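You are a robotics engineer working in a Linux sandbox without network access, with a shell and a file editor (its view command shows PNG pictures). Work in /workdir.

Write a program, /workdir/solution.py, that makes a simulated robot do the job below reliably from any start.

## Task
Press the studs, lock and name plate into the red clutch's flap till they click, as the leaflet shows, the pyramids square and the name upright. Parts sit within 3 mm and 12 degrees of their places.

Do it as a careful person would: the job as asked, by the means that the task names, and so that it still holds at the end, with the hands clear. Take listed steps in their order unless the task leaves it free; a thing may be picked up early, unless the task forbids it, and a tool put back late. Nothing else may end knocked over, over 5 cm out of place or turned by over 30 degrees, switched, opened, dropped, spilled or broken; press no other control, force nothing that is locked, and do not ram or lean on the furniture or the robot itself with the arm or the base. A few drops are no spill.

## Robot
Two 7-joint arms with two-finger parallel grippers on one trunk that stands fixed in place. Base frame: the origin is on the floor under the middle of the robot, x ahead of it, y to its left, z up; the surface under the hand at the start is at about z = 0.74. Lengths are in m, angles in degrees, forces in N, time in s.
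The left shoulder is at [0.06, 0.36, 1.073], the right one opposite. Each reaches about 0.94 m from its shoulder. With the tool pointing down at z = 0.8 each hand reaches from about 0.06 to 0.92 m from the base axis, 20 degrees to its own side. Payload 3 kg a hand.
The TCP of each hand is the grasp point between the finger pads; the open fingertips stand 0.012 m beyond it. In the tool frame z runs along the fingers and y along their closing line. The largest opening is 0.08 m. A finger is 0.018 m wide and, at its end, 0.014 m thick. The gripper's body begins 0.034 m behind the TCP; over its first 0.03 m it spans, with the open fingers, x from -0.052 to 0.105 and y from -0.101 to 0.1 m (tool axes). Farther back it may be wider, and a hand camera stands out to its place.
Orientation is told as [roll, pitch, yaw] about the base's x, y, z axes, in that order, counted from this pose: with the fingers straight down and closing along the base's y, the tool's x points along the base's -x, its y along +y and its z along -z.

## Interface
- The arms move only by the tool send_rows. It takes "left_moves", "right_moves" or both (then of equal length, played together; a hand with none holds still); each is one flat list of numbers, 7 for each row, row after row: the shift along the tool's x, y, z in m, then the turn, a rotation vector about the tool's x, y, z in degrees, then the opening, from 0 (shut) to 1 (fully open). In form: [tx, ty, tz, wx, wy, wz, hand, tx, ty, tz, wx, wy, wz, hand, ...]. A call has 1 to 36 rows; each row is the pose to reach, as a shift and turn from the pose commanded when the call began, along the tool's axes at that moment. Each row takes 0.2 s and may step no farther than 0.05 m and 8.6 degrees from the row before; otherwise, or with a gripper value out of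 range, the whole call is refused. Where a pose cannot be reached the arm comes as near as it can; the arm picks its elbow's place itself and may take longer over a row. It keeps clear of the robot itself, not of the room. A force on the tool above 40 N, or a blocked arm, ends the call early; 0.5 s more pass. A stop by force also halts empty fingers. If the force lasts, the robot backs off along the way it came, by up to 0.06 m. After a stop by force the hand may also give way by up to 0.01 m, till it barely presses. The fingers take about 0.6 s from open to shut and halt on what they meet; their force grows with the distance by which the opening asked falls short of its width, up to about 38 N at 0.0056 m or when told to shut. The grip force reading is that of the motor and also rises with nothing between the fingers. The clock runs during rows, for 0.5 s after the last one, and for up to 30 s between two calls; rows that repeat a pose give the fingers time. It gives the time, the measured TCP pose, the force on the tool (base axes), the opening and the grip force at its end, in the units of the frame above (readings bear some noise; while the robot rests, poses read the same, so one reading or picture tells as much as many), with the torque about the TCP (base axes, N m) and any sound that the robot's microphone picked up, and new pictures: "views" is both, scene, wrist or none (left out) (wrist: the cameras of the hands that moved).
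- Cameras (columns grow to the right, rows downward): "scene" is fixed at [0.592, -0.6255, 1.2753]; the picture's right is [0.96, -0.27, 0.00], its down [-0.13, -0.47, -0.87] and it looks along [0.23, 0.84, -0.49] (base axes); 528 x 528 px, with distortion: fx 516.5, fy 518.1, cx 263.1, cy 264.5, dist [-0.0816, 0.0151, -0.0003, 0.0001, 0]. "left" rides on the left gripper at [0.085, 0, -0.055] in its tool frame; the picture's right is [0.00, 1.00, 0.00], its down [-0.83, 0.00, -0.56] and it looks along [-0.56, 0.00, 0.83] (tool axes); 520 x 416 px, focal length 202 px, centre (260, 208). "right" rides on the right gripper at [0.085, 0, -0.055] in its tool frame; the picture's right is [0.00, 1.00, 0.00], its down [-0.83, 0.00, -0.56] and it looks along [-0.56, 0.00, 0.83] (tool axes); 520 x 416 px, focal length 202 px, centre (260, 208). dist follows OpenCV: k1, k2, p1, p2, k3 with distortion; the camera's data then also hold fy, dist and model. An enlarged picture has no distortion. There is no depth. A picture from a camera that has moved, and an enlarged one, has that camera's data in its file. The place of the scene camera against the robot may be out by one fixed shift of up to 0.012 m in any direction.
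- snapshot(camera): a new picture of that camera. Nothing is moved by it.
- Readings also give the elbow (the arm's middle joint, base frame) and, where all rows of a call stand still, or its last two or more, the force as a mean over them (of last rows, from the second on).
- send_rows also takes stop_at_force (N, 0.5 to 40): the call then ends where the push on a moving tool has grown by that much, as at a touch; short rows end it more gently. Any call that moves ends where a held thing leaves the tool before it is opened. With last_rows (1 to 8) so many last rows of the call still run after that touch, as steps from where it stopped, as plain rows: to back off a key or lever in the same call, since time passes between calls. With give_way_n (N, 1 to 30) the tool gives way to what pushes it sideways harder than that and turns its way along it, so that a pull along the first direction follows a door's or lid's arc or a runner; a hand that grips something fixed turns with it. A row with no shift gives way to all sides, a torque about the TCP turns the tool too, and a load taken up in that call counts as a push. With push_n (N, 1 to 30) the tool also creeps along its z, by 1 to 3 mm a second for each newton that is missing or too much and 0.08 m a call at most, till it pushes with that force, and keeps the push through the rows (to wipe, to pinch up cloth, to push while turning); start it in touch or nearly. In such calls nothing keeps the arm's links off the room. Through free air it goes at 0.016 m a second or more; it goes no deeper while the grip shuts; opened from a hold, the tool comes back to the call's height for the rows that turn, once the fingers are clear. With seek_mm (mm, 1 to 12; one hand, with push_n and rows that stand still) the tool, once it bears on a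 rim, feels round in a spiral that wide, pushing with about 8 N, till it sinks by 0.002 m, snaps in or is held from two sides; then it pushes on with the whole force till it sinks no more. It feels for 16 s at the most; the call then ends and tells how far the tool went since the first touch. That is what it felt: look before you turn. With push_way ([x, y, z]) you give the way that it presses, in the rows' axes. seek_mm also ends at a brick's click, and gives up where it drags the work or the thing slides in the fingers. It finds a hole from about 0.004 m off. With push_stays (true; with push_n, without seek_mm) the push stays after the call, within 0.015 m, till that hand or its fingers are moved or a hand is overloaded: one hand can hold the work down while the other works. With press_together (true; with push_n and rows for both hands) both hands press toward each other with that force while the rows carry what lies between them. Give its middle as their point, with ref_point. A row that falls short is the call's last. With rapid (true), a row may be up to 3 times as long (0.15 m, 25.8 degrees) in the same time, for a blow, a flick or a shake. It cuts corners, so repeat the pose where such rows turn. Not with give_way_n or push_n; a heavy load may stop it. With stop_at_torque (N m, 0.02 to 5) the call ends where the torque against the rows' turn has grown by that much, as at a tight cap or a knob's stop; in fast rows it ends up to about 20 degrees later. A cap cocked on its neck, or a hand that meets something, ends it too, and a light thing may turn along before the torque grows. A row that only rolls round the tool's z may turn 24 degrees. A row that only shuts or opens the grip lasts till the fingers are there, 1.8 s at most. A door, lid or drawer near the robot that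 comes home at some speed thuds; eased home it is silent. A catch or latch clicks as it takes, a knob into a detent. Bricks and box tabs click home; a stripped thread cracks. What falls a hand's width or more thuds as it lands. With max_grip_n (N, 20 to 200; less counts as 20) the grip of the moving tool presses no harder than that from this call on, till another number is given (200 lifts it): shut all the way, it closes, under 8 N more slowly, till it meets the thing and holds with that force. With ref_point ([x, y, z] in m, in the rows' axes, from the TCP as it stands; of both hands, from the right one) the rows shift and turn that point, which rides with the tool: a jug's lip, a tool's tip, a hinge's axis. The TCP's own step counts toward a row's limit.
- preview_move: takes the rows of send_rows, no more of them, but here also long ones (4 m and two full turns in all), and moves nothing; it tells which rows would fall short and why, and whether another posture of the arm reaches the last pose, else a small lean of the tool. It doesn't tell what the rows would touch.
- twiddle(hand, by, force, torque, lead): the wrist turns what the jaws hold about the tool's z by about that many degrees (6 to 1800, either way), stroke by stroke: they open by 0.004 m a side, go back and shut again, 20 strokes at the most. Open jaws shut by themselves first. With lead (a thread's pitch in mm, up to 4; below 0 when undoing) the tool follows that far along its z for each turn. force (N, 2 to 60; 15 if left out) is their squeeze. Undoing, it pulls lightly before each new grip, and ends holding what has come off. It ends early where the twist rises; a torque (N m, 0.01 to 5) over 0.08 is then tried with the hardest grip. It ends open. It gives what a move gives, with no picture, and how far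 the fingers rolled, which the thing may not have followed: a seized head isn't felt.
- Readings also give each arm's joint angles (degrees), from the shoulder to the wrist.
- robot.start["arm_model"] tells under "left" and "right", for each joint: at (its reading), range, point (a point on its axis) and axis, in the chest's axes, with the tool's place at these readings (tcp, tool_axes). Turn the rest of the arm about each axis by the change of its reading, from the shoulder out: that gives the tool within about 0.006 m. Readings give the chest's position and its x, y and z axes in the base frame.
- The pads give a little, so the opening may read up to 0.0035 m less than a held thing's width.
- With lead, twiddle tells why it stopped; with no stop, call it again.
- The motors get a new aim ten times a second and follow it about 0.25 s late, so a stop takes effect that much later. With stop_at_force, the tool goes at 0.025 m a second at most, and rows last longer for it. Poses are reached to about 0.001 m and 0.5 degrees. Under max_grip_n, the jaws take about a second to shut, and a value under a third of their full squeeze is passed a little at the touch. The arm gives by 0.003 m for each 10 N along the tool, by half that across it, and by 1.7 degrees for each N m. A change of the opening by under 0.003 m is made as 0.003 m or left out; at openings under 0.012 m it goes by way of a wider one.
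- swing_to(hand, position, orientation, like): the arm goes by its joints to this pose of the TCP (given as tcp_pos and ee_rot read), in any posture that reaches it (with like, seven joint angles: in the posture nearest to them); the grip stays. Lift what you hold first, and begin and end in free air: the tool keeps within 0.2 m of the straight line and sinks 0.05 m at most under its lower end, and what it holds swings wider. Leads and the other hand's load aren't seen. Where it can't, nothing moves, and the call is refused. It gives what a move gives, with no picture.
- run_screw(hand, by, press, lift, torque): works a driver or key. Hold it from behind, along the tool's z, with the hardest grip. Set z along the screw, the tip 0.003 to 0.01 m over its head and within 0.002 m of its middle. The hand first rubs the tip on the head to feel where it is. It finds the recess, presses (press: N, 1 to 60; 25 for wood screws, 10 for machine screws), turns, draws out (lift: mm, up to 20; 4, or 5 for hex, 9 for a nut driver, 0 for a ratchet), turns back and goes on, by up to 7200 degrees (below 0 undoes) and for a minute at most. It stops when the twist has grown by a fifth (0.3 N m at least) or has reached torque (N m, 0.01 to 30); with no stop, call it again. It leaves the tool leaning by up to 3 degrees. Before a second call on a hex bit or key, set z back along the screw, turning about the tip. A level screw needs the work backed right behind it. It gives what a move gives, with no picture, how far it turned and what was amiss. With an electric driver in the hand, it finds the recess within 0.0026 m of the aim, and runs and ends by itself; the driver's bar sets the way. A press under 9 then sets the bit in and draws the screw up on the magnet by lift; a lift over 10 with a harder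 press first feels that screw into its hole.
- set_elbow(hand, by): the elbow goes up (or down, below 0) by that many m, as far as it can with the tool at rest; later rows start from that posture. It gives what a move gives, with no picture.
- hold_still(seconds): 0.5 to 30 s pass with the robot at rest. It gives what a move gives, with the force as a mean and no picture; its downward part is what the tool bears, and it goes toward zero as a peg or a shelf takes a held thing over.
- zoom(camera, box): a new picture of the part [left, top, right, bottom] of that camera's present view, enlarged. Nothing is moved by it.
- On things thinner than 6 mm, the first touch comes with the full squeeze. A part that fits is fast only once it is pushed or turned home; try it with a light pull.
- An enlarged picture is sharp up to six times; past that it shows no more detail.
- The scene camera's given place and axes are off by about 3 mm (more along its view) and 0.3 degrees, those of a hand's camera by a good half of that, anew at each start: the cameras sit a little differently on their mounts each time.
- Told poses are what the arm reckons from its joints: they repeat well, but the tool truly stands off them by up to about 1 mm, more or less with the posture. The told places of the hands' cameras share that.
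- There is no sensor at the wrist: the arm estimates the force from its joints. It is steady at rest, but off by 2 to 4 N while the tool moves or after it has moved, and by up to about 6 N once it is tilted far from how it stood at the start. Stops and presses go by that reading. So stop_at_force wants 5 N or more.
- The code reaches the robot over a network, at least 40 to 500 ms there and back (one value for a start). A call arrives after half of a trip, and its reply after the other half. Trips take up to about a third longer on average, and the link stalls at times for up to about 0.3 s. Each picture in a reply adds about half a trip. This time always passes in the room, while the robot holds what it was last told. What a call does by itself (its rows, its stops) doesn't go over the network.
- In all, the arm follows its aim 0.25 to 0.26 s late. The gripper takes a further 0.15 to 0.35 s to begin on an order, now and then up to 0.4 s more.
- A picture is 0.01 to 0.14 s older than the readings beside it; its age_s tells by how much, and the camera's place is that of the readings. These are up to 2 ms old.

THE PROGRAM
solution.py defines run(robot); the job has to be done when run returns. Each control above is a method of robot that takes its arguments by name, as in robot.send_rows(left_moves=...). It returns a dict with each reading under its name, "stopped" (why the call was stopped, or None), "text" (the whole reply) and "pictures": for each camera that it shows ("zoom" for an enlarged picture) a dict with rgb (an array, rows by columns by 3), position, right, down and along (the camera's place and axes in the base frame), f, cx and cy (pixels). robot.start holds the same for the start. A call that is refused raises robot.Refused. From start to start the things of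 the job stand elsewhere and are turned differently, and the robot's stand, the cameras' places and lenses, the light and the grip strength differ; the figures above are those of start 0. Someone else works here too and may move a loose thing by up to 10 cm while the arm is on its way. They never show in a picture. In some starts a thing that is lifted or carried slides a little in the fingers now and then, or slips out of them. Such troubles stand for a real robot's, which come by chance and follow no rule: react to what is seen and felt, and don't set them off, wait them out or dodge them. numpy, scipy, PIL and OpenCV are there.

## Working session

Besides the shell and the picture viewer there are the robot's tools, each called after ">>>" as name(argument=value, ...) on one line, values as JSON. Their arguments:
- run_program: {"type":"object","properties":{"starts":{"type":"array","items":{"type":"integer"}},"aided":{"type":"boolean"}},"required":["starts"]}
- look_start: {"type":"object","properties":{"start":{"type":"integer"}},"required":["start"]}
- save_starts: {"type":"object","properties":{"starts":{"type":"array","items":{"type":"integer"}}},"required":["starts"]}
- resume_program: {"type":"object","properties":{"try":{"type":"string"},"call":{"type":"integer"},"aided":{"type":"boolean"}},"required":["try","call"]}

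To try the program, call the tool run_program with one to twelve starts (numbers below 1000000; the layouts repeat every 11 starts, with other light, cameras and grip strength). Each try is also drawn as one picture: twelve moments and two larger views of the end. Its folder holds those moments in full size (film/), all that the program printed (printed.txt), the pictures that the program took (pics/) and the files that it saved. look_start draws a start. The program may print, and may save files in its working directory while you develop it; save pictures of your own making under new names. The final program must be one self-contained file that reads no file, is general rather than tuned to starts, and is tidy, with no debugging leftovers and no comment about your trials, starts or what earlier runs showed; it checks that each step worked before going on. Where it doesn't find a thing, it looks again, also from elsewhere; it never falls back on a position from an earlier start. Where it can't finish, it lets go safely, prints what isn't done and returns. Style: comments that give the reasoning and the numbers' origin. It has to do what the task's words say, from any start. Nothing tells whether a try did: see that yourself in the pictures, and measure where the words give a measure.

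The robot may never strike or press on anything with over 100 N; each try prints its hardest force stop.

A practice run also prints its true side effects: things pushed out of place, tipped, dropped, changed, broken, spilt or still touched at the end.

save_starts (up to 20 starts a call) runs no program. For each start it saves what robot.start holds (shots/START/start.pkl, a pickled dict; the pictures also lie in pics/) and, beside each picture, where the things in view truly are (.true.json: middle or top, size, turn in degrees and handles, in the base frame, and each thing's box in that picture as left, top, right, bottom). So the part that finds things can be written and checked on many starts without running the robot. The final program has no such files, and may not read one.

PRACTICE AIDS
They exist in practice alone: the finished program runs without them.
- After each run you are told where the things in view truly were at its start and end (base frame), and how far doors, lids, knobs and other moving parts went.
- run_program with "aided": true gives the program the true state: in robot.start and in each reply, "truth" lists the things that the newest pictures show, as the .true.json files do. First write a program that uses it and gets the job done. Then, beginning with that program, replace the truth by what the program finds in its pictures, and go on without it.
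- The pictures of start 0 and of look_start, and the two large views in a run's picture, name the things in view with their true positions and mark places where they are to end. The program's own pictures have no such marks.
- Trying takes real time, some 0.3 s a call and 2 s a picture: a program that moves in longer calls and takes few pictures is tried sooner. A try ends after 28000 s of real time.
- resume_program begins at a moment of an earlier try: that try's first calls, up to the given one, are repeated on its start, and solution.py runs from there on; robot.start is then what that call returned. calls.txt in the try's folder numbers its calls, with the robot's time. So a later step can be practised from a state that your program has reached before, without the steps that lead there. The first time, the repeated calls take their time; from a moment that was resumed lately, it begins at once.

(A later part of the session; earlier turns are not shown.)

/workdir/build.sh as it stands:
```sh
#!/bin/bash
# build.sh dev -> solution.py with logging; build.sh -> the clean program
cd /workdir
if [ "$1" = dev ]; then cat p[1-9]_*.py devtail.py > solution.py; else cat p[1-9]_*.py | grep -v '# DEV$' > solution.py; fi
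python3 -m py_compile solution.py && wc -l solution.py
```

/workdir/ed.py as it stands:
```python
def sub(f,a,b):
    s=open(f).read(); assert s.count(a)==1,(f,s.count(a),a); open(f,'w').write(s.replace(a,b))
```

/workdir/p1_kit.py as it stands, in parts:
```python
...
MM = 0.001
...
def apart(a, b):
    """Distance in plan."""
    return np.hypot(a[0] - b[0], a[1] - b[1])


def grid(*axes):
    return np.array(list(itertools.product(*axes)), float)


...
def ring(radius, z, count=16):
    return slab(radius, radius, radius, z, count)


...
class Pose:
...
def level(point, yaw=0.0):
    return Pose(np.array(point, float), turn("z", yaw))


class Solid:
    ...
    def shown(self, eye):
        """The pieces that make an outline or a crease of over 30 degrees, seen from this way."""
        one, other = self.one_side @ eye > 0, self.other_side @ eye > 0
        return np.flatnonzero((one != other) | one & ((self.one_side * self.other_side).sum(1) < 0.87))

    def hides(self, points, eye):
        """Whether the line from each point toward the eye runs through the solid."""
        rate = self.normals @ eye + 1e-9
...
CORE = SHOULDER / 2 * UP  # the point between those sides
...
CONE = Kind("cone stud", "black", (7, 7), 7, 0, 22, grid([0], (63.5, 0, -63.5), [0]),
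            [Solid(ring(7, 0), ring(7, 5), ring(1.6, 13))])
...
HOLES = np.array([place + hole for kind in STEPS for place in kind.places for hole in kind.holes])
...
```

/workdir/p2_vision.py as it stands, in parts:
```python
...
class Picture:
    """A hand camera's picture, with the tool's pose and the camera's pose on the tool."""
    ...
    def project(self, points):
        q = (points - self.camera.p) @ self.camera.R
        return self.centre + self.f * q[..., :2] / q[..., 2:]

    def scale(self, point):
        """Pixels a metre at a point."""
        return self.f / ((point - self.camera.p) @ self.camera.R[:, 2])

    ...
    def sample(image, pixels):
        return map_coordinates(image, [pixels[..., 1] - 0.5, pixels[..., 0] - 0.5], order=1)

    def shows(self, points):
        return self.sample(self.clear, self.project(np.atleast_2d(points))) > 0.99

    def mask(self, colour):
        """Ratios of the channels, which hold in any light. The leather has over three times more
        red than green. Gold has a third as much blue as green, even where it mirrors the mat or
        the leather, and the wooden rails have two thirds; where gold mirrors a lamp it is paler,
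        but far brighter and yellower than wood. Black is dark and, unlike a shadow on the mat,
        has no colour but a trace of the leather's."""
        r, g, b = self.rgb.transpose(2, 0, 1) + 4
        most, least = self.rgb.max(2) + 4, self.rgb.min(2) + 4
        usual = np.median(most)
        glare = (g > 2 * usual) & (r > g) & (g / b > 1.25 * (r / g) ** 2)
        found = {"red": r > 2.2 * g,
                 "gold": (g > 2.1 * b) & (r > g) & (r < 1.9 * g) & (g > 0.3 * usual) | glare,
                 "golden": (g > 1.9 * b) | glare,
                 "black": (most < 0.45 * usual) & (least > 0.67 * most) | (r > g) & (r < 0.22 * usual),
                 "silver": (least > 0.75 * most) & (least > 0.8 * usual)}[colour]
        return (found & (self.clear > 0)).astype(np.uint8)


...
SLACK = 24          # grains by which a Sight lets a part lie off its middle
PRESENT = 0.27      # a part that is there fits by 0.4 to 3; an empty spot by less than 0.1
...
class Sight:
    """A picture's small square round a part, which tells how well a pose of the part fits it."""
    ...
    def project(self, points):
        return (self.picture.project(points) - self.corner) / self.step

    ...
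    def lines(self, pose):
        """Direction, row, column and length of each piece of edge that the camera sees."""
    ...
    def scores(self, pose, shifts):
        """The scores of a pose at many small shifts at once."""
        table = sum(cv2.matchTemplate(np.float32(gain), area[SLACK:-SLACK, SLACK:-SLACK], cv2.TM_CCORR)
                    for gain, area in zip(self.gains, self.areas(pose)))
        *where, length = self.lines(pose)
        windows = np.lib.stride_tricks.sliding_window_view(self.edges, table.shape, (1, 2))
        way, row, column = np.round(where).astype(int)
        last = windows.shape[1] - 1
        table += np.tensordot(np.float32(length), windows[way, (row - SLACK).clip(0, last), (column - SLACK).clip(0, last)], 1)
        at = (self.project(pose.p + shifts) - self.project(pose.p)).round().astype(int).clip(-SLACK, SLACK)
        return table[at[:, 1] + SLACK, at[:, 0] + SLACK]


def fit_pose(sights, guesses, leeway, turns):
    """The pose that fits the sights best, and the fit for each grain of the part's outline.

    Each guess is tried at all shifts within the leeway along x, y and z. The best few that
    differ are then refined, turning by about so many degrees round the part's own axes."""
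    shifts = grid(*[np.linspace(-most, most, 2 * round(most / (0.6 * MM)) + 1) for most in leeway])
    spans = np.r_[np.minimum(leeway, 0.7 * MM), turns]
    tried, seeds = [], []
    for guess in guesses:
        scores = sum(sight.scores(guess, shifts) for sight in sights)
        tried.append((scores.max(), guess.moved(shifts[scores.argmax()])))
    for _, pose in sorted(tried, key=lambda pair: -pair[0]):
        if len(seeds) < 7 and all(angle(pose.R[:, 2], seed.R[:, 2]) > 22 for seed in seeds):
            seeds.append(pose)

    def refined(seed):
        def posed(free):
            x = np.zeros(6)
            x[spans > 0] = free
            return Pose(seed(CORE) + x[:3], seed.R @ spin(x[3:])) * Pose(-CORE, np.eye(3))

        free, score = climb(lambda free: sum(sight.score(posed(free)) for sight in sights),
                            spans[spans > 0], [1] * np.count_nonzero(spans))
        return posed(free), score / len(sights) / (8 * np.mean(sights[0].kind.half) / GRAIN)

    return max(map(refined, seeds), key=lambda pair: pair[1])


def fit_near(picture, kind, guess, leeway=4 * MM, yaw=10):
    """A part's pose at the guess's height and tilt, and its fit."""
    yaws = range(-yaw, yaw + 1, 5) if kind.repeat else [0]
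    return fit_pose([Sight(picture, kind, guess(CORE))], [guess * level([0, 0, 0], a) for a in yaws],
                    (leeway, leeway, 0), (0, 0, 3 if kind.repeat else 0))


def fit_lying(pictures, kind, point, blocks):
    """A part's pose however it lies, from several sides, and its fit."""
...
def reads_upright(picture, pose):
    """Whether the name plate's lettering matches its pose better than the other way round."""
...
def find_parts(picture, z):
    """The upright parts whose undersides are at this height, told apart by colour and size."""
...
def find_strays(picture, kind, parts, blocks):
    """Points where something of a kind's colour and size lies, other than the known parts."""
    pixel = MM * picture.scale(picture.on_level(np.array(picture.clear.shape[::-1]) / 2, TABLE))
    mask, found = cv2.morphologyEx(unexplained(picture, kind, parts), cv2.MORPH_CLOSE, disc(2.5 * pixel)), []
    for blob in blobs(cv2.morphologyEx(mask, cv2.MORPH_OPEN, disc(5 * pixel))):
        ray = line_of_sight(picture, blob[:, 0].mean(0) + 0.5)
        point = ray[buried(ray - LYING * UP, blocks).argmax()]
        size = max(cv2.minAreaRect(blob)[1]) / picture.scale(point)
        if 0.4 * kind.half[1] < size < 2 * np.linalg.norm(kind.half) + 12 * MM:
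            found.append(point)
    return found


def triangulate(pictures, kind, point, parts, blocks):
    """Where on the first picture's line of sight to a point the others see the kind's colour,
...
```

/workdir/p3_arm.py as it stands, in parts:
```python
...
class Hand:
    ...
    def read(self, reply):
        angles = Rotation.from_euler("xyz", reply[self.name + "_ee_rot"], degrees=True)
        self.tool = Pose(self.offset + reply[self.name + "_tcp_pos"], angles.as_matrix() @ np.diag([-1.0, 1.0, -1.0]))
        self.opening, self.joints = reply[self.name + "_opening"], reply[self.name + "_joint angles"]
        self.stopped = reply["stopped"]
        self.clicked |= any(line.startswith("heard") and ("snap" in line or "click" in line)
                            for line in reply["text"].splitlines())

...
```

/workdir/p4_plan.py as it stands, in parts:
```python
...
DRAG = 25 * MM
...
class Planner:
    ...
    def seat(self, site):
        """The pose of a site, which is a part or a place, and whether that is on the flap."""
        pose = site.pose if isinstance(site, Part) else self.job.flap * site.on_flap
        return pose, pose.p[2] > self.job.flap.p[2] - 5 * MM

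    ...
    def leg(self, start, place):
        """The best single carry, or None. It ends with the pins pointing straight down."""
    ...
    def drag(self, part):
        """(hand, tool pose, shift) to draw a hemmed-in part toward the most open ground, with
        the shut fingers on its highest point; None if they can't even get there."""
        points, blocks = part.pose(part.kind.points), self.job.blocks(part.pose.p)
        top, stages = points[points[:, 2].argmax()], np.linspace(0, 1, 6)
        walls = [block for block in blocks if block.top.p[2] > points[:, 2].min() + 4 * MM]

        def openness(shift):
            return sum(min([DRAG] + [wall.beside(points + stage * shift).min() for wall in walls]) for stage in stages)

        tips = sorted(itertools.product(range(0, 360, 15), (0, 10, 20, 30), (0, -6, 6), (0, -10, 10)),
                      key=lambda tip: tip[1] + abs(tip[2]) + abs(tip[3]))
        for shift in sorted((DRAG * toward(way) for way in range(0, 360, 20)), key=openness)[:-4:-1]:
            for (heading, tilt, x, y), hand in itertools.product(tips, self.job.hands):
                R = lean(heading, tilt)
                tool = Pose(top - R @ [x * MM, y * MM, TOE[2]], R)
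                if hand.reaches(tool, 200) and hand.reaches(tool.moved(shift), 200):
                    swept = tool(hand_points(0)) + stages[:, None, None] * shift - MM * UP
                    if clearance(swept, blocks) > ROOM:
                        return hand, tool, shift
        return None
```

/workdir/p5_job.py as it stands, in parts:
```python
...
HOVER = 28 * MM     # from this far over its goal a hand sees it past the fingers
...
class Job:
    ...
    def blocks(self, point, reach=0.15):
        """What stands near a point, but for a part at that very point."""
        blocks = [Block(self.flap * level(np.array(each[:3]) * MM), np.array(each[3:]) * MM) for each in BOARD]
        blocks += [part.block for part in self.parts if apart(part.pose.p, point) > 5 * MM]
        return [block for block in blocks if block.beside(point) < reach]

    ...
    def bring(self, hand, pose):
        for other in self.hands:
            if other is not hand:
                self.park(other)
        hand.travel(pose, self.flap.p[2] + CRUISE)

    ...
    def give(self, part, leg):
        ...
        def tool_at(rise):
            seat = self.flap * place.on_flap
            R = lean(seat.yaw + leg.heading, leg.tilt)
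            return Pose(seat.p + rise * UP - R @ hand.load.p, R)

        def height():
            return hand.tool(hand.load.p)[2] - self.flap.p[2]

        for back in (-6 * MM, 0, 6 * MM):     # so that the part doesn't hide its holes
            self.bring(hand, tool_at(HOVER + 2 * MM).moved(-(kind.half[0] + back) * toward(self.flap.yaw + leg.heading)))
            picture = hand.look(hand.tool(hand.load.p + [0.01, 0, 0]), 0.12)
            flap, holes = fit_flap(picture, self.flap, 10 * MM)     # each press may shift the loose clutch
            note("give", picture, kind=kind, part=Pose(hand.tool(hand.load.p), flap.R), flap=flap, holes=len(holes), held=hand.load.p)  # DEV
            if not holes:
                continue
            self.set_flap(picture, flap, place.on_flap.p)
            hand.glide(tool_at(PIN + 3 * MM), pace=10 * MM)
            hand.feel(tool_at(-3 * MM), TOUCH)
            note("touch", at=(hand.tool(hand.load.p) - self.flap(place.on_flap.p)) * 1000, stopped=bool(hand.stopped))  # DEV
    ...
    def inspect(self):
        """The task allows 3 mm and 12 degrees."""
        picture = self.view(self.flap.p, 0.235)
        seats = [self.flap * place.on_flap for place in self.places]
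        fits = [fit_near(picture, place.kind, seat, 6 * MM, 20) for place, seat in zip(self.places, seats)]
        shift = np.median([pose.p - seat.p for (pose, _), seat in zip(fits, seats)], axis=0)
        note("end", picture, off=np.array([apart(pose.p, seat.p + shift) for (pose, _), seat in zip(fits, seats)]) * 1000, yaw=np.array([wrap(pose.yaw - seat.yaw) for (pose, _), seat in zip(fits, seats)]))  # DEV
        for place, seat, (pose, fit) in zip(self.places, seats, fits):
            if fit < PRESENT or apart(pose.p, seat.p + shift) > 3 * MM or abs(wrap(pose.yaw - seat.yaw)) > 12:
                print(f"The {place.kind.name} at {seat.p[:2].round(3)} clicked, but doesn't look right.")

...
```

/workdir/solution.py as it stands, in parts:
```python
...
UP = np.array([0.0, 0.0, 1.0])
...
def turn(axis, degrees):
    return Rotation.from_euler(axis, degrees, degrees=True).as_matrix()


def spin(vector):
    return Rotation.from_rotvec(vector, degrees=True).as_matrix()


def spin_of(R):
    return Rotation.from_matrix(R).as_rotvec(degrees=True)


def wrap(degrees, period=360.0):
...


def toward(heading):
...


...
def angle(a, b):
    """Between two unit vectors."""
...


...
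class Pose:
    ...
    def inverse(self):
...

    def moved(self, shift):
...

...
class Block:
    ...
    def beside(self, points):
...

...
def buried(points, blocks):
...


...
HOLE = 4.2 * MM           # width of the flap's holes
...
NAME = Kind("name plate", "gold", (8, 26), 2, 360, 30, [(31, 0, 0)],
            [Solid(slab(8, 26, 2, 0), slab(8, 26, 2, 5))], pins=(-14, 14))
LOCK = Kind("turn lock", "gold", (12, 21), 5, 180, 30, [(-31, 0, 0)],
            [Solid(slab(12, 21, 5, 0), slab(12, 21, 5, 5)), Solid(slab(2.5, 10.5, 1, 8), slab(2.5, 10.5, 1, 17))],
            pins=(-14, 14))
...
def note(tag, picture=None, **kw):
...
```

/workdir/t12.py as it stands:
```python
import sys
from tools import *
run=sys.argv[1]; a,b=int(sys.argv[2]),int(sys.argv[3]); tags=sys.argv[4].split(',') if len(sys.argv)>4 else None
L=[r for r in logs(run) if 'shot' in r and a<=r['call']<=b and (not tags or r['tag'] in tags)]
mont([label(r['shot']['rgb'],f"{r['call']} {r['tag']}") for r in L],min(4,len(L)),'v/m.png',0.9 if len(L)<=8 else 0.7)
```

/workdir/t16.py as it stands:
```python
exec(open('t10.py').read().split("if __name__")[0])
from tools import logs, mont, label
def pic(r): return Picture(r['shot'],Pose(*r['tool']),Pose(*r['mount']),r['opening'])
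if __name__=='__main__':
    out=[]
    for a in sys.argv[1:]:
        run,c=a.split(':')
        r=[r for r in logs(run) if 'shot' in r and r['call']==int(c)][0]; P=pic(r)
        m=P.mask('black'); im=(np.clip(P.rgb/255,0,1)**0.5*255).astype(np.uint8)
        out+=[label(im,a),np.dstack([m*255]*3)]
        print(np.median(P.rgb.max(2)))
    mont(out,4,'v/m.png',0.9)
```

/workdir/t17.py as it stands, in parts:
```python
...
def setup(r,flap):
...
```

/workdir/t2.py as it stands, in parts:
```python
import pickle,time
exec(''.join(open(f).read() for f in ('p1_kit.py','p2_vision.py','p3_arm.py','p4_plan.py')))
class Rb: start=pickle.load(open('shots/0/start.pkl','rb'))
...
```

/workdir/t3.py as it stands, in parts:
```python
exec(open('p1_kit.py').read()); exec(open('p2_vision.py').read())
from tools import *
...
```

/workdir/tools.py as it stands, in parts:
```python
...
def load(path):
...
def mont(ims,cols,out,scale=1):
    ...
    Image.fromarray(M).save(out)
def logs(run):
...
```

```bash
cd /workdir && python3 - <<'E'
s=open('t10.py').read().split("if __name__")[0]
s+='''from tools import logs, mont, label
import glob,os
def pic(r): return Picture(r['shot'],Pose(*r['tool']),Pose(*r['mount']),r['opening'])
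'''
t=open('t17.py').read()
body=t.split("import glob,os\n")[1]
s+=body.split("if __name__")[0]
open('lib.py','w').write(s)
open('t17.py','w').write("exec(open('lib.py').read())\nif __name__"+body.split("if __name__")[1])
E
python3 t17.py black; python3 - <<'E'
exec(open('lib.py').read())
C=pickle.load(open('/tmp/cases_black.pkl','rb'))
seen=set()
for run,r,flap in C:
    kind,job,stray=setup(r,Pose(*flap)); P=pic(r)
    if r['tag']!='top': continue
    most=P.rgb.max(2)+4; usual=np.median(most)
    for c in stray:
        key=(run,tuple((c*100).round()))
        if key in seen or not P.shows(c+grid(*[(-.012,.012)]*3)).all(): continue
        seen.add(key)
        i=P.sample(most,P.project(c+np.vstack([ring(x,0) for x in (1,2,3,4)]))); o=P.sample(most,P.project(c+ring(12,0,48)))
        print(run[:3],run[9:],r['call'],(c*1000).round(),round(usual),'in',(np.percentile(i/usual,[25,50,75,90])*100).round().astype(int),'out',(100*np.percentile(o/usual,[5,25,50])).round().astype(int))
E
```

```text
165 hit 118 miss 22 false 276
031_start300:45t 031_start300:47t 031_start300:60s 031_start300:63s 031_start300:132s 031_start300:134t 031_start300:134t 031_start300:142t 031_start300:151s 031_start300:154s 031_start300:154s 031_start300:156t 031_start300:164t 031_start300:240s 031_start300:240s 031_start300:240s 031_start300:242t 031_start300:251s 031_start300:251s 031_start300:254s 031_start300:254s 031_start300:254s
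false: 024_start0:39sx1 024_start0:41tx6 024_start0:77sx4 024_start0:79tx1 024_start0:100tx6 024_start0:118sx2 024_start0:138sx2 024_start0:158sx2 024_start0:178sx2 024_start0:198sx2 024_start0:218sx2 024_start0:239sx2 024_start0:259sx2 024_start0:279sx2 024_start0:299sx2 024_start0:319sx2 024_start0:339sx2 024_start0:360sx2 024_start0:380sx2 024_start0:417sx5 024_start0:437sx2 024_start0:457sx2 024_start4:44tx4 024_start4:83tx6 024_start4:101sx2
024 0 41 [797.  85. 800.] 158 in [ 8 13 14 15] out [87 92 94]
024 0 79 [833. 279. 762.] 103 in [11 12 19 22] out [82 89 96]
024 0 100 [789. 130. 797.] 145 in [ 6  9 12 14] out [88 90 93]
024 0 120 [593. 130. 747.] 103 in [ 7  8 10 12] out [82 84 88]
024 0 140 [577. 112. 747.] 104 in [ 7  9 18 34] out [81 85 91]
024 0 241 [646.  91. 747.] 98 in [ 8  8  9 11] out [80 85 87]
024 0 281 [595. 131. 747.] 95 in [ 7  8 10 12] out [80 84 89]
024 0 362 [570. 180. 747.] 96 in [ 7  8 11 17] out [83 85 88]
024 0 382 [582. 124. 747.] 92 in [18 22 25 27] out [82 86 90]
024 0 419 [838. 353. 759.] 99 in [ 8 11 19 21] out [64 78 90]
024 0 439 [579. 127. 747.] 96 in [ 7  8  8 11] out [85 88 90]
024 4 44 [816.  10. 800.] 97 in [ 8 10 13 14] out [ 42  97 102]
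024 4 83 [771. -79. 797.] 137 in [6 7 8 8] out [82 90 92]
024 4 103 [585. -27. 747.] 77 in [22 35 62 90] out [79 89 93]
024 4 144 [847. 191. 774.] 71 in [11 13 22 24] out [59 76 85]
028 0 41 [796.  87. 800.] 159 in [ 8 10 14 14] out [87 91 94]
028 0 79 [833. 278. 762.] 103 in [11 12 19 21] out [84 88 94]
028 0 117 [839. 352. 759.] 94 in [ 9 14 19 37] out [61 79 89]
028 0 137 [584. 122. 747.] 90 in [ 9  9 10 10] out [79 85 90]
028 20 41 [796. 254. 759.] 81 in [32 40 48 58] out [39 75 84]
028 20 61 [584.  22. 747.] 77 in [11 13 19 46] out [78 83 86]
028 20 96 [791.  16. 797.] 126 in [10 11 13 15] out [82 88 92]
028 20 155 [830. 109. 800.] 93 in [ 9 12 15 17] out [ 75 126 131]
028 20 193 [847. 237. 774.] 83 in [11 14 19 20] out [42 74 84]
030 20 41 [810. 267. 759.] 79 in [ 9 10 11 12] out [76 79 83]
030 20 61 [579.  17. 747.] 78 in [ 9 11 15 31] out [80 87 90]
030 20 106 [588.  73. 747.] 78 in [14 16 21 23] out [86 90 94]
030 20 165 [829. 109. 800.] 99 in [ 9 12 17 18] out [108 122 125]
030 20 203 [867. 260. 759.] 88 in [ 9 11 42 62] out [22 57 74]
030 20 223 [589.  19. 747.] 81 in [20 35 50 65] out [81 84 88]
030 200 42 [819. -10. 797.] 100 in [10 11 13 14] out [103 105 110]
030 200 63 [586.  20. 747.] 80 in [14 17 19 21] out [76 84 86]
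030 200 82 [538.  40. 747.] 81 in [10 11 12 13] out [79 84 86]
030 200 102 [584.  22. 747.] 79 in [16 21 23 24] out [80 84 87]
030 201 76 [817. 121. 759.] 61 in [10 12 24 41] out [ 84  94 101]
030 201 98 [594. -23. 747.] 76 in [ 8  9  9 10] out [81 82 85]
030 201 118 [584. -28. 747.] 74 in [24 30 54 71] out [80 83 90]
030 203 41 [802.  37. 800.] 131 in [ 7  8 11 12] out [88 94 99]
030 205 41 [803.  30. 800.] 105 in [ 7  8  9 10] out [67 93 99]
031 203 41 [816.  64. 797.] 113 in [ 6  7  9 13] out [100 106 108]
031 203 61 [588.  27. 747.] 85 in [ 7  8  8 11] out [65 80 85]
031 203 81 [583.  22. 747.] 91 in [17 24 51 73] out [73 78 85]
031 203 109 [795. -41. 798.] 132 in [21 28 39 62] out [ 92  99 104]
031 203 130 [586.  23. 747.] 95 in [12 14 17 19] out [75 82 87]
031 300 45 [790.  81. 762.] 98 in [ 7  8 10 14] out [30 44 62]
031 300 134 [767.  81. 762.] 96 in [ 8  9 14 17] out [26 47 70]
```

```bash
cd /workdir && cat > t18.py <<'E'
exec(open('lib.py').read())
C=pickle.load(open('/tmp/cases_black.pkl','rb'))
IN=[];OUT=[]
for run,r,flap in C:
    if r['tag']!='top': continue
    kind,job,stray=setup(r,Pose(*flap)); P=pic(r)
    rgb=P.rgb+4; usual=np.median(rgb.max(2))
    ins=np.zeros(P.clear.shape,np.uint8); near=ins.copy()
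    for t in r['truth']:
        if t['name']=='cone stud':
            c=np.array(t['centre']); q=tuple(P.project(c).astype(int).tolist()); s=P.scale(c)*MM
            cv2.circle(ins,q,int(4.5*s),1,-1); cv2.circle(near,q,int(12*s),1,-1)
    for h in job.flap(HOLES): cv2.circle(near,tuple(P.project(h).astype(int).tolist()),int(5*P.scale(h)*MM),1,-1)
    ok=P.clear>0
    IN.append(rgb[(ins>0)&ok][::3]/usual); OUT.append(rgb[(near==0)&ok&(rgb.max(2)<.5*usual)][::3]/usual)
IN=np.vstack(IN);OUT=np.vstack(OUT)
np.set_printoptions(linewidth=200,precision=0)
bx=np.arange(.05,.51,.05); by=np.array([-2,-.5,-.4,-.3,-.25,-.2,-.15,-.1,-.05,0,.05,.1,.2,.4,3])
print('cols log r/g edges',by.tolist())
for n,X in (('in',IN),('out',OUT)):
    H=np.histogram2d(X.max(1),np.log(X[:,0]/X[:,1]),[bx,by])[0]/100
    print(n,len(X)); 
    for b,h in zip(bx,H): print(f"{b:.2f}",' '.join(f"{int(v):5d}" for v in h))
E
python3 t18.py
```

```text
cols log r/g edges [-2.0, -0.5, -0.4, -0.3, -0.25, -0.2, -0.15, -0.1, -0.05, 0.0, 0.05, 0.1, 0.2, 0.4, 3.0]
in 28199
0.05     0     0     0     1     2     2     1     4    14    45    12    20    23     8
0.10     0     0     0     0     1     3     1     1     6    19    10    12     5     5
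0.15     0     0     0     0     0     0     0     0     1     8     6     4     1     1
0.20     0     0     0     0     0     0     0     0     0     7     7     1     0     0
0.25     0     0     0     0     0     0     0     0     0     3     1     0     0     0
0.30     0     0     0     0     0     0     0     0     0     2     0     0     0     0
0.35     0     0     0     0     0     0     0     0     0     2     0     0     0     0
0.40     0     0     0     0     0     0     0     0     0     2     0     0     0     0
0.45     0     0     0     0     0     0     0     0     0     1     0     0     0     0
out 160491
0.05     0     0     0     0     0     0     0     1     1     2     1     2     2     0
0.10     0     0     0     0     0     0     0     0     0     0     0     0     1     4
0.15     0     2     4     1     0     0     0     0     0     0     0     0     0     5
0.20     4     8    11     3     1     1     1     1     1     1     1     1     2     5
0.25    23    55    25     4     3     1     1     1     2     1     1     1     3     5
0.30    26   154    40     6     3     1     1     2     2     1     1     1     2     6
0.35    18   206   119     9     4     2     2     2     2     1     1     2     3     8
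0.40     9   110   219    13     6     2     2     1     1     2     2     3     3    12
0.45     5    67   203    24     6     2     1     1     2     2     2     4     3    19
```

```bash
cd /workdir && cat > t19.py <<'E'
# cones on the rails: found? and the error of the close fit
exec(open('lib.py').read())
f='/tmp/railcones.pkl'
if not os.path.exists(f):
    D=[]
    for d in sorted(glob.glob('runs/0[123][0-9]_start*/log.pkl')):
        run=d.split('/')[1]; L=logs(run)
        R=[r for r in L if r['tag']=='rails' and 'mount' in r and r['tool'][0][1]>0.1][:1]
        T=[r for r in L if r['tag']=='take' and r.get('kind')=='cone stud' and abs(r['part'][0][2]-.764)<.002 and abs(r['part'][0][0]-.851)<.004][:2]
        D+=[(run,r) for r in R+T if 'mount' in r]
    pickle.dump(D,open(f,'wb'))
D=pickle.load(open(f,'rb')); E=[];FIT=[];bad=[];RF=[]
LOOKS={'black':LOOKS['black']}
seen=set()
for run,r in D:
    key=(run[4:],r['tag'],r['call'])
    if key in seen: continue
    seen.add(key); P=pic(r)
    if r['tag']=='rails':
        found=find_parts(P,.7643)
        if len(found)!=3: bad.append((run,len(found)))
        RF+=[fit_near(P,CONE,p.pose)[1] for p in found]
    elif r.get('truth'):
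        t=min([t for t in r['truth'] if t['name']=='cone stud'],key=lambda t:apart(t['centre'],r['part'][0]))
        pose,fit=fit_near(P,CONE,level(r['part'][0]+[.001,.001,0])); E.append((np.array(t['centre'])-pose.p)[:2]*1000); FIT.append(fit)
E=np.array(E); print(len(RF)//3,'rails bad',bad,'minfit',round(min(RF),2),'| takes',len(E),'mean',E.mean(0).round(2).tolist(),'sd',E.std(0).round(2).tolist(),'max',abs(E).max().round(2),'minfit',round(min(FIT),2))
E
python3 t19.py; cp p2_vision.py /tmp/p2_old.py; python3 - <<'E'
from ed import sub
sub('p2_vision.py','''"black": (most < 0.45 * usual) & (least > 0.67 * most) | (r > g) & (r < 0.22 * usual),''','''"black": (most < 0.5 * usual) & (least > 0.84 * most) | (most < 0.2 * usual),''')
E
python3 t19.py; python3 t17.py black
```

```text
42 rails bad [] minfit 0.87 | takes 68 mean [-0.55, -0.27] sd [0.35, 0.5] max 1.59 minfit 0.91
42 rails bad [] minfit 0.78 | takes 68 mean [-0.55, -0.29] sd [0.34, 0.48] max 1.6 minfit 0.9
165 hit 127 miss 13 false 95
031_start300:60s 031_start300:151s 031_start300:154s 031_start300:154s 031_start300:164t 031_start300:240s 031_start300:240s 031_start300:240s 031_start300:251s 031_start300:251s 031_start300:254s 031_start300:254s 031_start300:254s
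false: 024_start0:41tx2 024_start0:77sx1 024_start0:100tx4 024_start0:158sx1 024_start0:380sx1 024_start0:417sx1 024_start4:44tx4 024_start4:83tx4 024_start4:142sx1 028_start0:41tx6 028_start0:77sx1 028_start0:115sx1 028_start0:135sx1 028_start20:39sx4 028_start20:191sx1 030_start20:39sx2 030_start20:201sx2 030_start201:66sx1 030_start201:68tx2 030_start203:41tx4 030_start205:41tx1 031_start203:41tx1 031_start203:109tx2 031_start300:45tx2 031_start300:47tx1
```

```bash
cd /workdir && for c in gold silver; do python3 t17.py $c | head -2 | cut -c1-400; done; python3 - <<'E'
from ed import sub
sub('p2_vision.py','''        if 0.4 * kind.half[1] < size <''','''        if max(1.3 * HOLE, 0.4 * kind.half[1]) < size <''')
sub('p2_vision.py','''        but far brighter and yellower than wood. Black is dark and, unlike a shadow on the mat,
        has no colour but a trace of the leather's."""''','''        but far brighter and yellower than wood. Black is darker than any shadow, but for its
        highlights, which unlike a shadow on the mat have no colour."""''')
sub('p4_plan.py','''        top, stages = points[points[:, 2].argmax()], np.linspace(0, 1, 6)
''','''        if buried(part.pose.p - 2.5 * MM * UP, blocks):     # its pin is in a hole
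            return None
        top, stages = points[points[:, 2].argmax()], np.linspace(0, 1, 6)
''')
E
for c in black gold silver; do python3 t17.py $c | head -2 | cut -c1-400; done; ./build.sh; awk 'length>110{print FILENAME": "FNR": "length}' solution.py | wc -l;  awk 'length>118{print FNR": "$0}' solution.py; python3 -m pyflakes solution.py
```

```text
318 hit 295 miss 4 false 33
028_start21:44s 028_start21:47s 031_start301:52s 031_start301:54t
239 hit 167 miss 0 false 165

165 hit 127 miss 13 false 8
031_start300:60s 031_start300:151s 031_start300:154s 031_start300:154s 031_start300:164t 031_start300:240s 031_start300:240s 031_start300:240s 031_start300:251s 031_start300:251s 031_start300:254s 031_start300:254s 031_start300:254s
318 hit 295 miss 4 false 27
028_start21:44s 028_start21:47s 031_start301:52s 031_start301:54t
239 hit 167 miss 0 false 88

1384 solution.py
26
508:         table += np.tensordot(np.float32(length), windows[way, (row - SLACK).clip(0, last), (column - SLACK).clip(0, last)], 1)
719:                 self.aim = Pose((self.aim.p + self.tool.p) / 2, spin(spin_of(self.tool.R @ self.aim.R.T) / 2) @ self.aim.R)
884:             if not stop.part and stop is not place and (stop.kind is part.kind or len(stop.kind.pins) == len(part.kind.pins) > 1):
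907:         ups = np.array([part.pose.R @ turn("yz", [-kind.rest - 3, yaw]) @ UP for yaw in range(0, 360, kind.repeat or 4)])
961:             return sum(min([DRAG] + [wall.beside(points + stage * shift).min() for wall in walls]) for stage in stages)
1147:             if not place.part and square and np.linalg.norm(pose.p - seat.p) < 3.5 * MM and angle(pose.R[:, 2], UP) < 1:
1202:             self.bring(hand, tool_at(HOVER + 2 * MM).moved(-(kind.half[0] + back) * toward(self.flap.yaw + leg.heading)))
python3.13: No module named pyflakes
```

```bash
cd /workdir && python3 - <<'E'
from ed import sub
sub('p2_vision.py','''        last = windows.shape[1] - 1
        table += np.tensordot(np.float32(length), windows[way, (row - SLACK).clip(0, last), (column - SLACK).clip(0, last)], 1)
''','''        row, column = np.clip([row - SLACK, column - SLACK], 0, windows.shape[1] - 1)
        table += np.tensordot(np.float32(length), windows[way, row, column], 1)
''')
sub('p3_arm.py','''                self.aim = Pose((self.aim.p + self.tool.p) / 2, spin(spin_of(self.tool.R @ self.aim.R.T) / 2) @ self.aim.R)
''','''                error = self.aim.inverse() * self.tool
                self.aim = self.aim * Pose(error.p / 2, spin(spin_of(error.R) / 2))
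''')
sub('p4_plan.py','''            if not stop.part and stop is not place and (stop.kind is part.kind or len(stop.kind.pins) == len(part.kind.pins) > 1):
''','''            fits = stop.kind is part.kind or {stop.kind, part.kind} == {NAME, LOCK}     # the plates' pins are alike
            if fits and not stop.part and stop is not place:
''')
sub('p4_plan.py','''        ups = np.array([part.pose.R @ turn("yz", [-kind.rest - 3, yaw]) @ UP for yaw in range(0, 360, kind.repeat or 4)])
''','''        ups = np.array([part.pose.R @ turn("yz", [-kind.rest - 3, yaw]) @ UP
                        for yaw in range(0, 360, kind.repeat or 4)])
''')
sub('p4_plan.py','''            return sum(min([DRAG] + [wall.beside(points + stage * shift).min() for wall in walls]) for stage in stages)
''','''            return sum(min([DRAG] + [wall.beside(points + stage * shift).min() for wall in walls])
                       for stage in stages)
''')
sub('p5_job.py','''            if not place.part and square and np.linalg.norm(pose.p - seat.p) < 3.5 * MM and angle(pose.R[:, 2], UP) < 1:
''','''            in_hole = np.linalg.norm(pose.p - seat.p) < 3.5 * MM and angle(pose.R[:, 2], UP) < 1
            if in_hole and square and not place.part:
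''')
sub('p5_job.py','''            self.bring(hand, tool_at(HOVER + 2 * MM).moved(-(kind.half[0] + back) * toward(self.flap.yaw + leg.heading)))
''','''            aside = -(kind.half[0] + back) * toward(self.flap.yaw + leg.heading)
            self.bring(hand, tool_at(HOVER + 2 * MM).moved(aside))
''')
sub('p5_job.py','''            if fit < PRESENT or apart(pose.p, seat.p + shift) > 3 * MM or abs(wrap(pose.yaw - seat.yaw)) > 12:
''','''            off = apart(pose.p, seat.p + shift) > 3 * MM or abs(wrap(pose.yaw - seat.yaw)) > 12
            if fit < PRESENT or off or (place.kind is NAME and not reads_upright(picture, pose)):
''')
sub('p5_job.py','''        """The task allows 3 mm and 12 degrees."""''','''        """A last look at every part. The task allows 3 mm and 12 degrees."""''')
E
./build.sh; python3 - <<'E'
import ast,re
src=open('/workdir/solution.py').read(); t=ast.parse(src)
names=[n.name for n in ast.walk(t) if isinstance(n,(ast.FunctionDef,ast.ClassDef))]
names+=[x.id for n in t.body if isinstance(n,ast.Assign) for tt in n.targets for x in ast.walk(tt) if isinstance(x,ast.Name)]
names+=[n.attr for n in ast.walk(t) if isinstance(n,ast.Attribute) and isinstance(n.ctx,ast.Store)]
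names+=[a.asname or a.name for n in t.body if isinstance(n,(ast.Import,ast.ImportFrom)) for a in n.names]
print([n for n in set(names) if len(re.findall(r'\b'+n+r'\b',src))<2])
print(max(map(len,src.splitlines())), 'note(' in src, 'DEV' in src)
E
python3 t10.py | cut -c1-130 | head -15; python3 t15.py 031_start203:87 031_start203:115 030_start204:90 031_start300:55
```

```text
1391 solution.py
['run', '__call__', '__mul__']
118 False False
0.122
cone stud    0.4s [851.  301.  764.3] [('left', 20, -5, -20, [0.0, -63.5], 6.0)]
cone stud    0.2s [851.  347.  764.3] [('left', 20, 0, -20, [0.0, 0.0], 6.0)]
cone stud    0.1s [851.  393.  764.3] [('left', 20, 0, -15, [0.0, 63.5], 6.0)]
name plate   0.0s [ 851.  -153.   764.3] [('right', 26, 0, 0, [-31.0, 0.0], 10.8), ('left', 20, 0, 0, [31.0, 0.0], 6.4)]
turn lock    0.0s [851.  -67.  764.3] [('right', 26, 0, 0, [-31.0, 0.0], 11.0)]
dome stud    0.7s [771.  -90.  764.3] [('left', 20, -30, 40, [-31.0, 47.0], 7.8)]
dome stud    0.5s [771.  -44.  764.3] [('left', 20, -25, 35, [31.0, 47.0], 7.5)]
dome stud    0.3s [ 771.  -182.   764.3] [('right', 20, 15, 65, [-31.0, -47.0], 6.7), ('left', 20, -40, -35, [31.0, -47.0], 6.3)]
dome stud    0.2s [ 771.  -136.   764.3] [('right', 20, 15, 65, [-31.0, -47.0], 6.7)]
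pyramid stud 0.1s [771.  380.  764.3] [('left', 20, 0, 0, [-31.0, -80.0], 8.4)]
pyramid stud 0.1s [771.  334.  764.3] [('left', 20, 0, 0, [31.0, -80.0], 8.3)]
pyramid stud 0.0s [771.  426.  764.3] [('left', 20, 0, 0, [-31.0, 80.0], 8.1)]
pyramid stud 0.0s [771.  288.  764.3] [('left', 20, 0, 0, [31.0, 80.0], 8.1)]
0.022
031_start203:87 [585.7  21.8 750. ] err [-0.9  0.4 -1. ] tilt 0.0 44 fit 0.94
    ('right', np.float64(6.0), True, 14, array([-6.8, -0. , 11.7])) 0
031_start203:115 [795.2 -39.9 800.5] err [ 0.1 -1.4 -0.1] tilt 41.9 44 fit 1.1
    ('right', np.float64(3.1), False, 14, array([-4.2, -0. ,  8.9])) 1
030_start204:90 [ 837.6 -120.2  763.5] err [-1.3  0.9  0. ] tilt 39.4 38 fit 2.83
    None 4
031_start300:55 [752.6  77.5 799.6] err [ 36.3   2.1 -37.3] tilt 31.5 0 fit -0.31
    ('right', np.float64(6.9), True, 14, array([-6.8,  0. , 11.7])) 0
```

```bash
cd /workdir && cat runs/0{28,30,31}_*/log.txt | grep " lying " | sed -E 's/.*kind=([a-z]+) .*tilt=([0-9.]+) fit=([-0-9.]+) TRUE-part=\[([^]]*)\].* tilt ([0-9]+)/\1 \2 \5 \3 \4/' | awk '{d=$2-$3; if(d<0)d=-d; e=sqrt($5*$5+$6*$6+$7*$7); n[$1]++; if(d>15||e>3){b[$1]++; print}} END{for(k in n)print k,n[k],b[k]}'; python3 t12.py 031_start203 81 87 top,side
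```

```text
[91] 148.2 lying kind=dome stud part=[ 681.5 -265.7  751. ]/156.0 point=[ 681.4 -265.3  751. ] tilt=177.14 fit=0.75
turn 117.39 127 1.47 -1.8 -0.5  5.9
turn 119.22 127 1.71 -1.6 -0.1  4.9
turn 117.64 127 1.72 -1.1 -0.1  4.9
turn 118.52 127 1.66 -1.4 -0.1  4.4
turn 119.04 127 1.77 -1.4 -0.2  4. 
turn 118.66 127 1.73 -1.2 -0.3  4.5
turn 118.9 127 1.76 -1.2 -0.5  4.5
name 177.22 180 2.51  0.4  0.7 -2.9
cone 43.94 124 -0.41   0.2  67.8 -64.4
pyramid 42.94 137 1.56  0.1 -0.4 -0.7
cone 0.0 44 0.98 -0.9  0.5 -0.8
[270] 479.2 lying kind=dome stud part=[597.6 114.2 751.5]/132.1 point=[597.6 114.3 751.5] tilt=176.22 fit=0.95
pyramid 43.61 137 1.97  0.4 -0.4 -0.1
cone 16.81 0 -0.1  33.2   3.2 -33.6
cone 92.88 0 0.02 -58.6  32.2  -4.7
cone 88.92 0 0.06 -58.6 177.2 -17.2
cone 100.6 0 0.18  34.6 206.3   0.9
cone 133.4 0 -0.78 -34.4 197.1 -41.6
cone 51.51 0 -0.67   2.8  18.4 -51.6
cone 48.31 0 -0.79 -38.   24.8 -44.2
cone 49.7 0 0.0  11.8   9.8 -23.1
cone 119.0 0 0.13 -30.6  12.9   1.8
cone 0.0 0 0.0 -65.7  43.2   3. 
cone 89.14 0 -0.07 -58.4  69.1 -21.2
cone 88.17 0 -0.29 -57.4 174.4 -37.2
cone 116.67 0 0.18 -29.5 205.3   1.5
cone 19.14 0 0.11  12.8   1.  -11.9
cone 29.62 0 -0.12 -44.1  64.4 -12.4
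cone 117.84 0 0.21  -8.1 204.8   3.1
cone 113.89 0 0.2  -7.8 205.4   2.1
cone 118.7 0 0.12   9.6 205.1   0.6
name 42.7 38 1.25  1.3  6.2 -1. 
name 37.18 38 1.18 1.4 6.8 1. 
turn 25.15 27 2.37  0.1 -0.8 -3. 
pyramid 59 2
turn 24 8
name 47 3
cone 52 20
[91] 1 1
dome 98 
[270] 1 1
```

View /workdir/v/m.png

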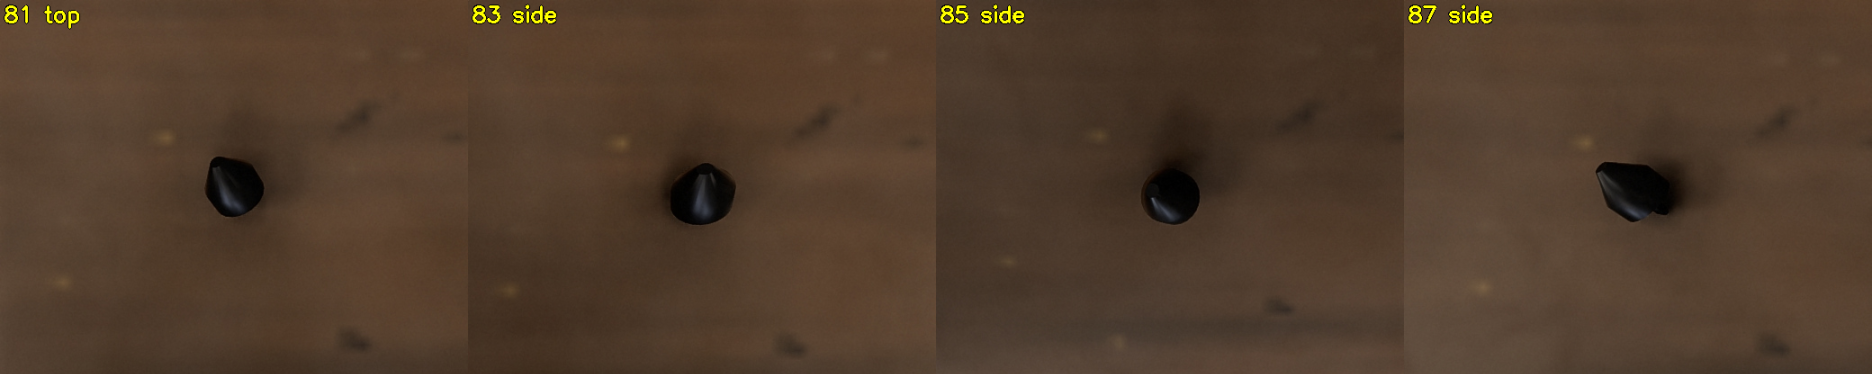

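```bash
cd /workdir && grep -l "tilt=42.94\|tilt=43.61" runs/0{28,30,31}_*/log.txt; grep -h -A3 "tilt=42.94\|tilt=43.61" runs/0{28,30,31}_*/log.txt | cut -c1-220; cat > t20.py <<'E'
exec(open('lib.py').read().replace("    return max(map(refined, seeds), key=lambda pair: pair[1])","    res=list(map(refined,seeds)); DBG[:]=[(round(angle(s.R[:,2],UP)),round(angle(p.R[:,2],UP)),round(float(f),2),p) for s,(p,f) in zip(seeds,res)]; return max(res,key=lambda pair:pair[1])")) if False else None
import re
src="\n".join(l for f in ('p1_kit','p2_vision') for l in open(f+'.py').read().split("\n"))
exec(open('lib.py').read())
DBG=[]
exec(src[src.index("def fit_pose"):src.index("def fit_near")].replace("    return max(map(refined, seeds), key=lambda pair: pair[1])","    res=list(map(refined,seeds)); DBG[:]=[(round(angle(s.R[:,2],UP)),round(angle(p.R[:,2],UP)),round(float(f),2),p) for s,(p,f) in zip(seeds,res)]; return max(res,key=lambda pair:pair[1])"))
out=[]
for a in sys.argv[1:]:
    run,call=a.split(':'); call=int(call); L=logs(run)
    i=[k for k,r in enumerate(L) if r['tag']=='lying' and r['call']==call][0]; r=L[i]; kind=KIND[r['kind']]
    P=[pic(x) for x in L[i-4:i]]; flap=Pose(*[x for x in L[:i] if x['tag']=='flap'][-1]['flap'])
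    _,job,stray=setup(L[i-4],flap)
    point=min(L[i-4]['points']/1000,key=lambda q:apart(q,r['part'][0]))
    point=triangulate(P,kind,point,job.parts,job.blocks(point))
    pose,fit=fit_lying(P,kind,point,job.blocks(point,.08))
    print(a,point*1000,[d[:3] for d in DBG],'core',pose(CORE)*1000, 'true',stray[0]*1000)
    for p in P:
        S=Sight(p,kind,point); im=cv2.resize((np.clip((np.dstack([p.sample(p.rgb[...,k],S.corner+S.step*np.moveaxis(np.mgrid[:S.size,:S.size][::-1],0,-1)) for k in range(3)]))/255,0,1)**.5*255).astype(np.uint8),None,fx=3,fy=3)
        _,y,x,_=S.lines(pose)
        for u,v in zip(x,y): cv2.circle(im,(int(u*3),int(v*3)),1,(0,255,0),-1)
        out.append(im)
mont(out,4,'v/m.png',0.8)
E
python3 t20.py 031_start203:87
```

```text
runs/028_start2/log.txt
runs/030_start204/log.txt
runs/031_start204/log.txt
[132] 227.4 lying kind=dome stud part=[581.5  22.3 745.9]/48.4 point=[582.7  24.3 750. ] tilt=43.61 fit=0.62 TRUE-part=[ 0.4 -0.6 -0.7] yaw 120.0 tilt 41
[132] 227.4 LEG kind=dome stud hand=left out=80.21 grip=[ 2.4  0.  15.9] off=23.61 play=8.0 tilt=20.0 give=-20 to=[31. 47.] cost=6.25
[134] 239.8 take kind=dome stud part=[583.5  24.9 745.9]/48.4 was=[581.5  22.3 745.9]/48.4 fit=0.55 TRUE-part=[-1.6 -3.1 -0.7] yaw 120.0 tilt 41
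[137] 243.7 gripped kind=dome stud part=[583.5  24.9 745.9]/48.4 opening=13.3 width=15.0 TRUE-part=[-1.6 -3.1 -0.7] yaw 120.0 tilt 41
--
[695] 1471.1 lying kind=pyramid stud part=[684.6 350.3 745.8]/178.8 point=[683.  350.6 750. ] tilt=42.94 fit=1.56 TRUE-part=[ 0.1 -0.4 -0.7] yaw -90.0 tilt 137
[695] 1471.1 LEG kind=pyramid stud hand=left out=179.65 grip=[ 1.6  0.  16.1] off=20.16 play=8.0 tilt=23.0 give=0 to=[-31.  80.] cost=12.25
[697] 1485.5 take kind=pyramid stud part=[684.1 350.4 745.8]/176.8 was=[684.6 350.3 745.8]/178.8 fit=1.8 TRUE-part=[ 0.6 -0.6 -0.7] yaw -90.0 tilt 137
[700] 1489.2 gripped kind=pyramid stud part=[684.5 350.4 745.6]/176.8 opening=12.7 width=14.0 TRUE-part=[ 0.2 -0.6 -0.5] yaw -92.0 tilt 136
--
[485] 855.8 lying kind=pyramid stud part=[733.3 349.3 757.3]/179.6 point=[732.2 349.2 761. ] tilt=43.61 fit=1.97 TRUE-part=[ 0.4 -0.4 -0.1] yaw -89.0 tilt 137
[485] 855.8 LEG kind=pyramid stud hand=left out=180.47 grip=[ 1.6  0.  16.1] off=20.69 play=8.0 tilt=23.0 give=0 to=[-31.  80.] cost=12.85
[487] 870.0 take kind=pyramid stud part=[734.  348.9 757.3]/179.1 was=[733.3 349.3 757.3]/179.6 fit=1.81 TRUE-part=[-0.3  0.  -0.1] yaw -89.0 tilt 137
[490] 873.4 gripped kind=pyramid stud part=[733.5 348.9 757.6]/179.1 opening=12.7 width=14.0 TRUE-part=[ 0.2  0.  -0.4] yaw -89.0 tilt 137
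031_start203:87 [585.7  21.8 750. ] [(0, 4, 0.94), (45, 46, 0.92), (30, 18, 0.92), (30, 21, 0.85), (30, 28, 0.83), (30, 19, 0.85), (30, 20, 0.85)] core [583.9  21.6 747. ] true [583.  22. 747.]
```

View /workdir/v/m.png

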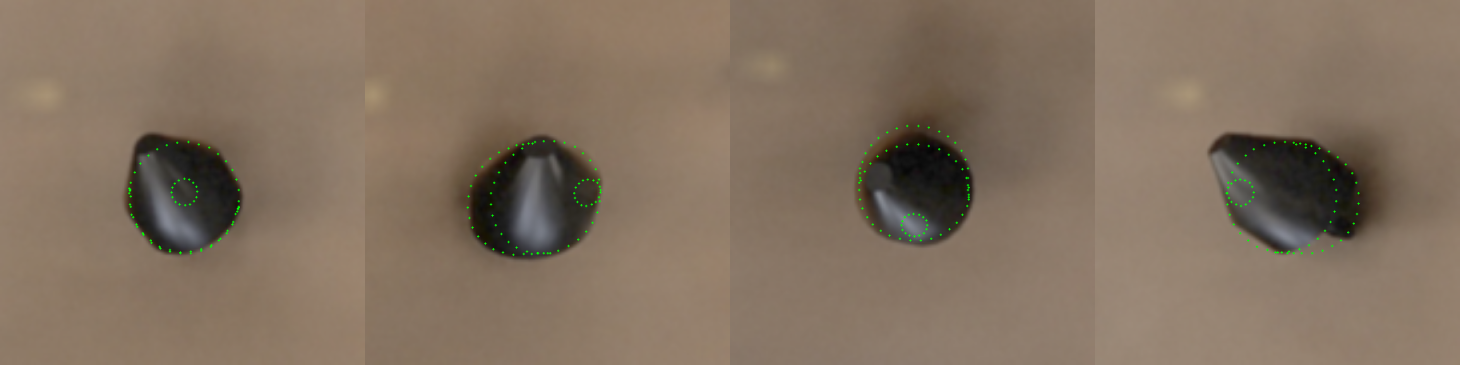

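```bash
cd /workdir && python3 - <<'E'
from ed import sub
sub('p1_kit.py','''        """The pieces that make an outline or a crease of over 30 degrees, seen from this way."""
        one, other = self.one_side @ eye > 0, self.other_side @ eye > 0
        return np.flatnonzero((one != other) | one & ((self.one_side * self.other_side).sum(1) < 0.87))
''','''        """The pieces that make an outline or a crease of over 30 degrees, seen from this way.
        A crease next to a face seen edge-on would only count the outline twice."""
        one, other = self.one_side @ eye, self.other_side @ eye
        crease = ((self.one_side * self.other_side).sum(1) < 0.87) & (np.minimum(one, other) > 0.2)
        return np.flatnonzero(((one > 0) != (other > 0)) | crease)
''')
E
python3 t20.py 031_start203:87 030_start204:695 031_start204:485; python3 t19.py
```

```text
031_start203:87 [585.7  21.8 750. ] [(45, 45, 0.91), (15, 10, 0.89), (15, 14, 0.88), (15, 21, 0.83), (30, 21, 0.86), (30, 27, 0.83), (30, 22, 0.82)] core [583.8  21.6 747.2] true [583.  22. 747.]
030_start204:695 [683.  350.6 750. ] [(135, 139, 1.5), (45, 42, 1.44), (15, 32, 1.34), (165, 153, 1.26), (15, 15, 1.15), (30, 32, 1.12), (30, 28, 1.12)] core [683.  350.5 747.4] true [683. 350. 747.]
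031_start204:485 [732.2 349.2 761. ] [(135, 138, 1.89), (45, 43, 1.81), (15, 20, 1.61), (165, 152, 1.6), (15, 14, 1.5), (15, 16, 1.57), (165, 167, 1.43)] core [731.7 349.3 759. ] true [732. 349. 759.]
42 rails bad [] minfit 0.71 | takes 68 mean [-0.56, -0.23] sd [0.37, 0.52] max 1.6 minfit 0.87
```

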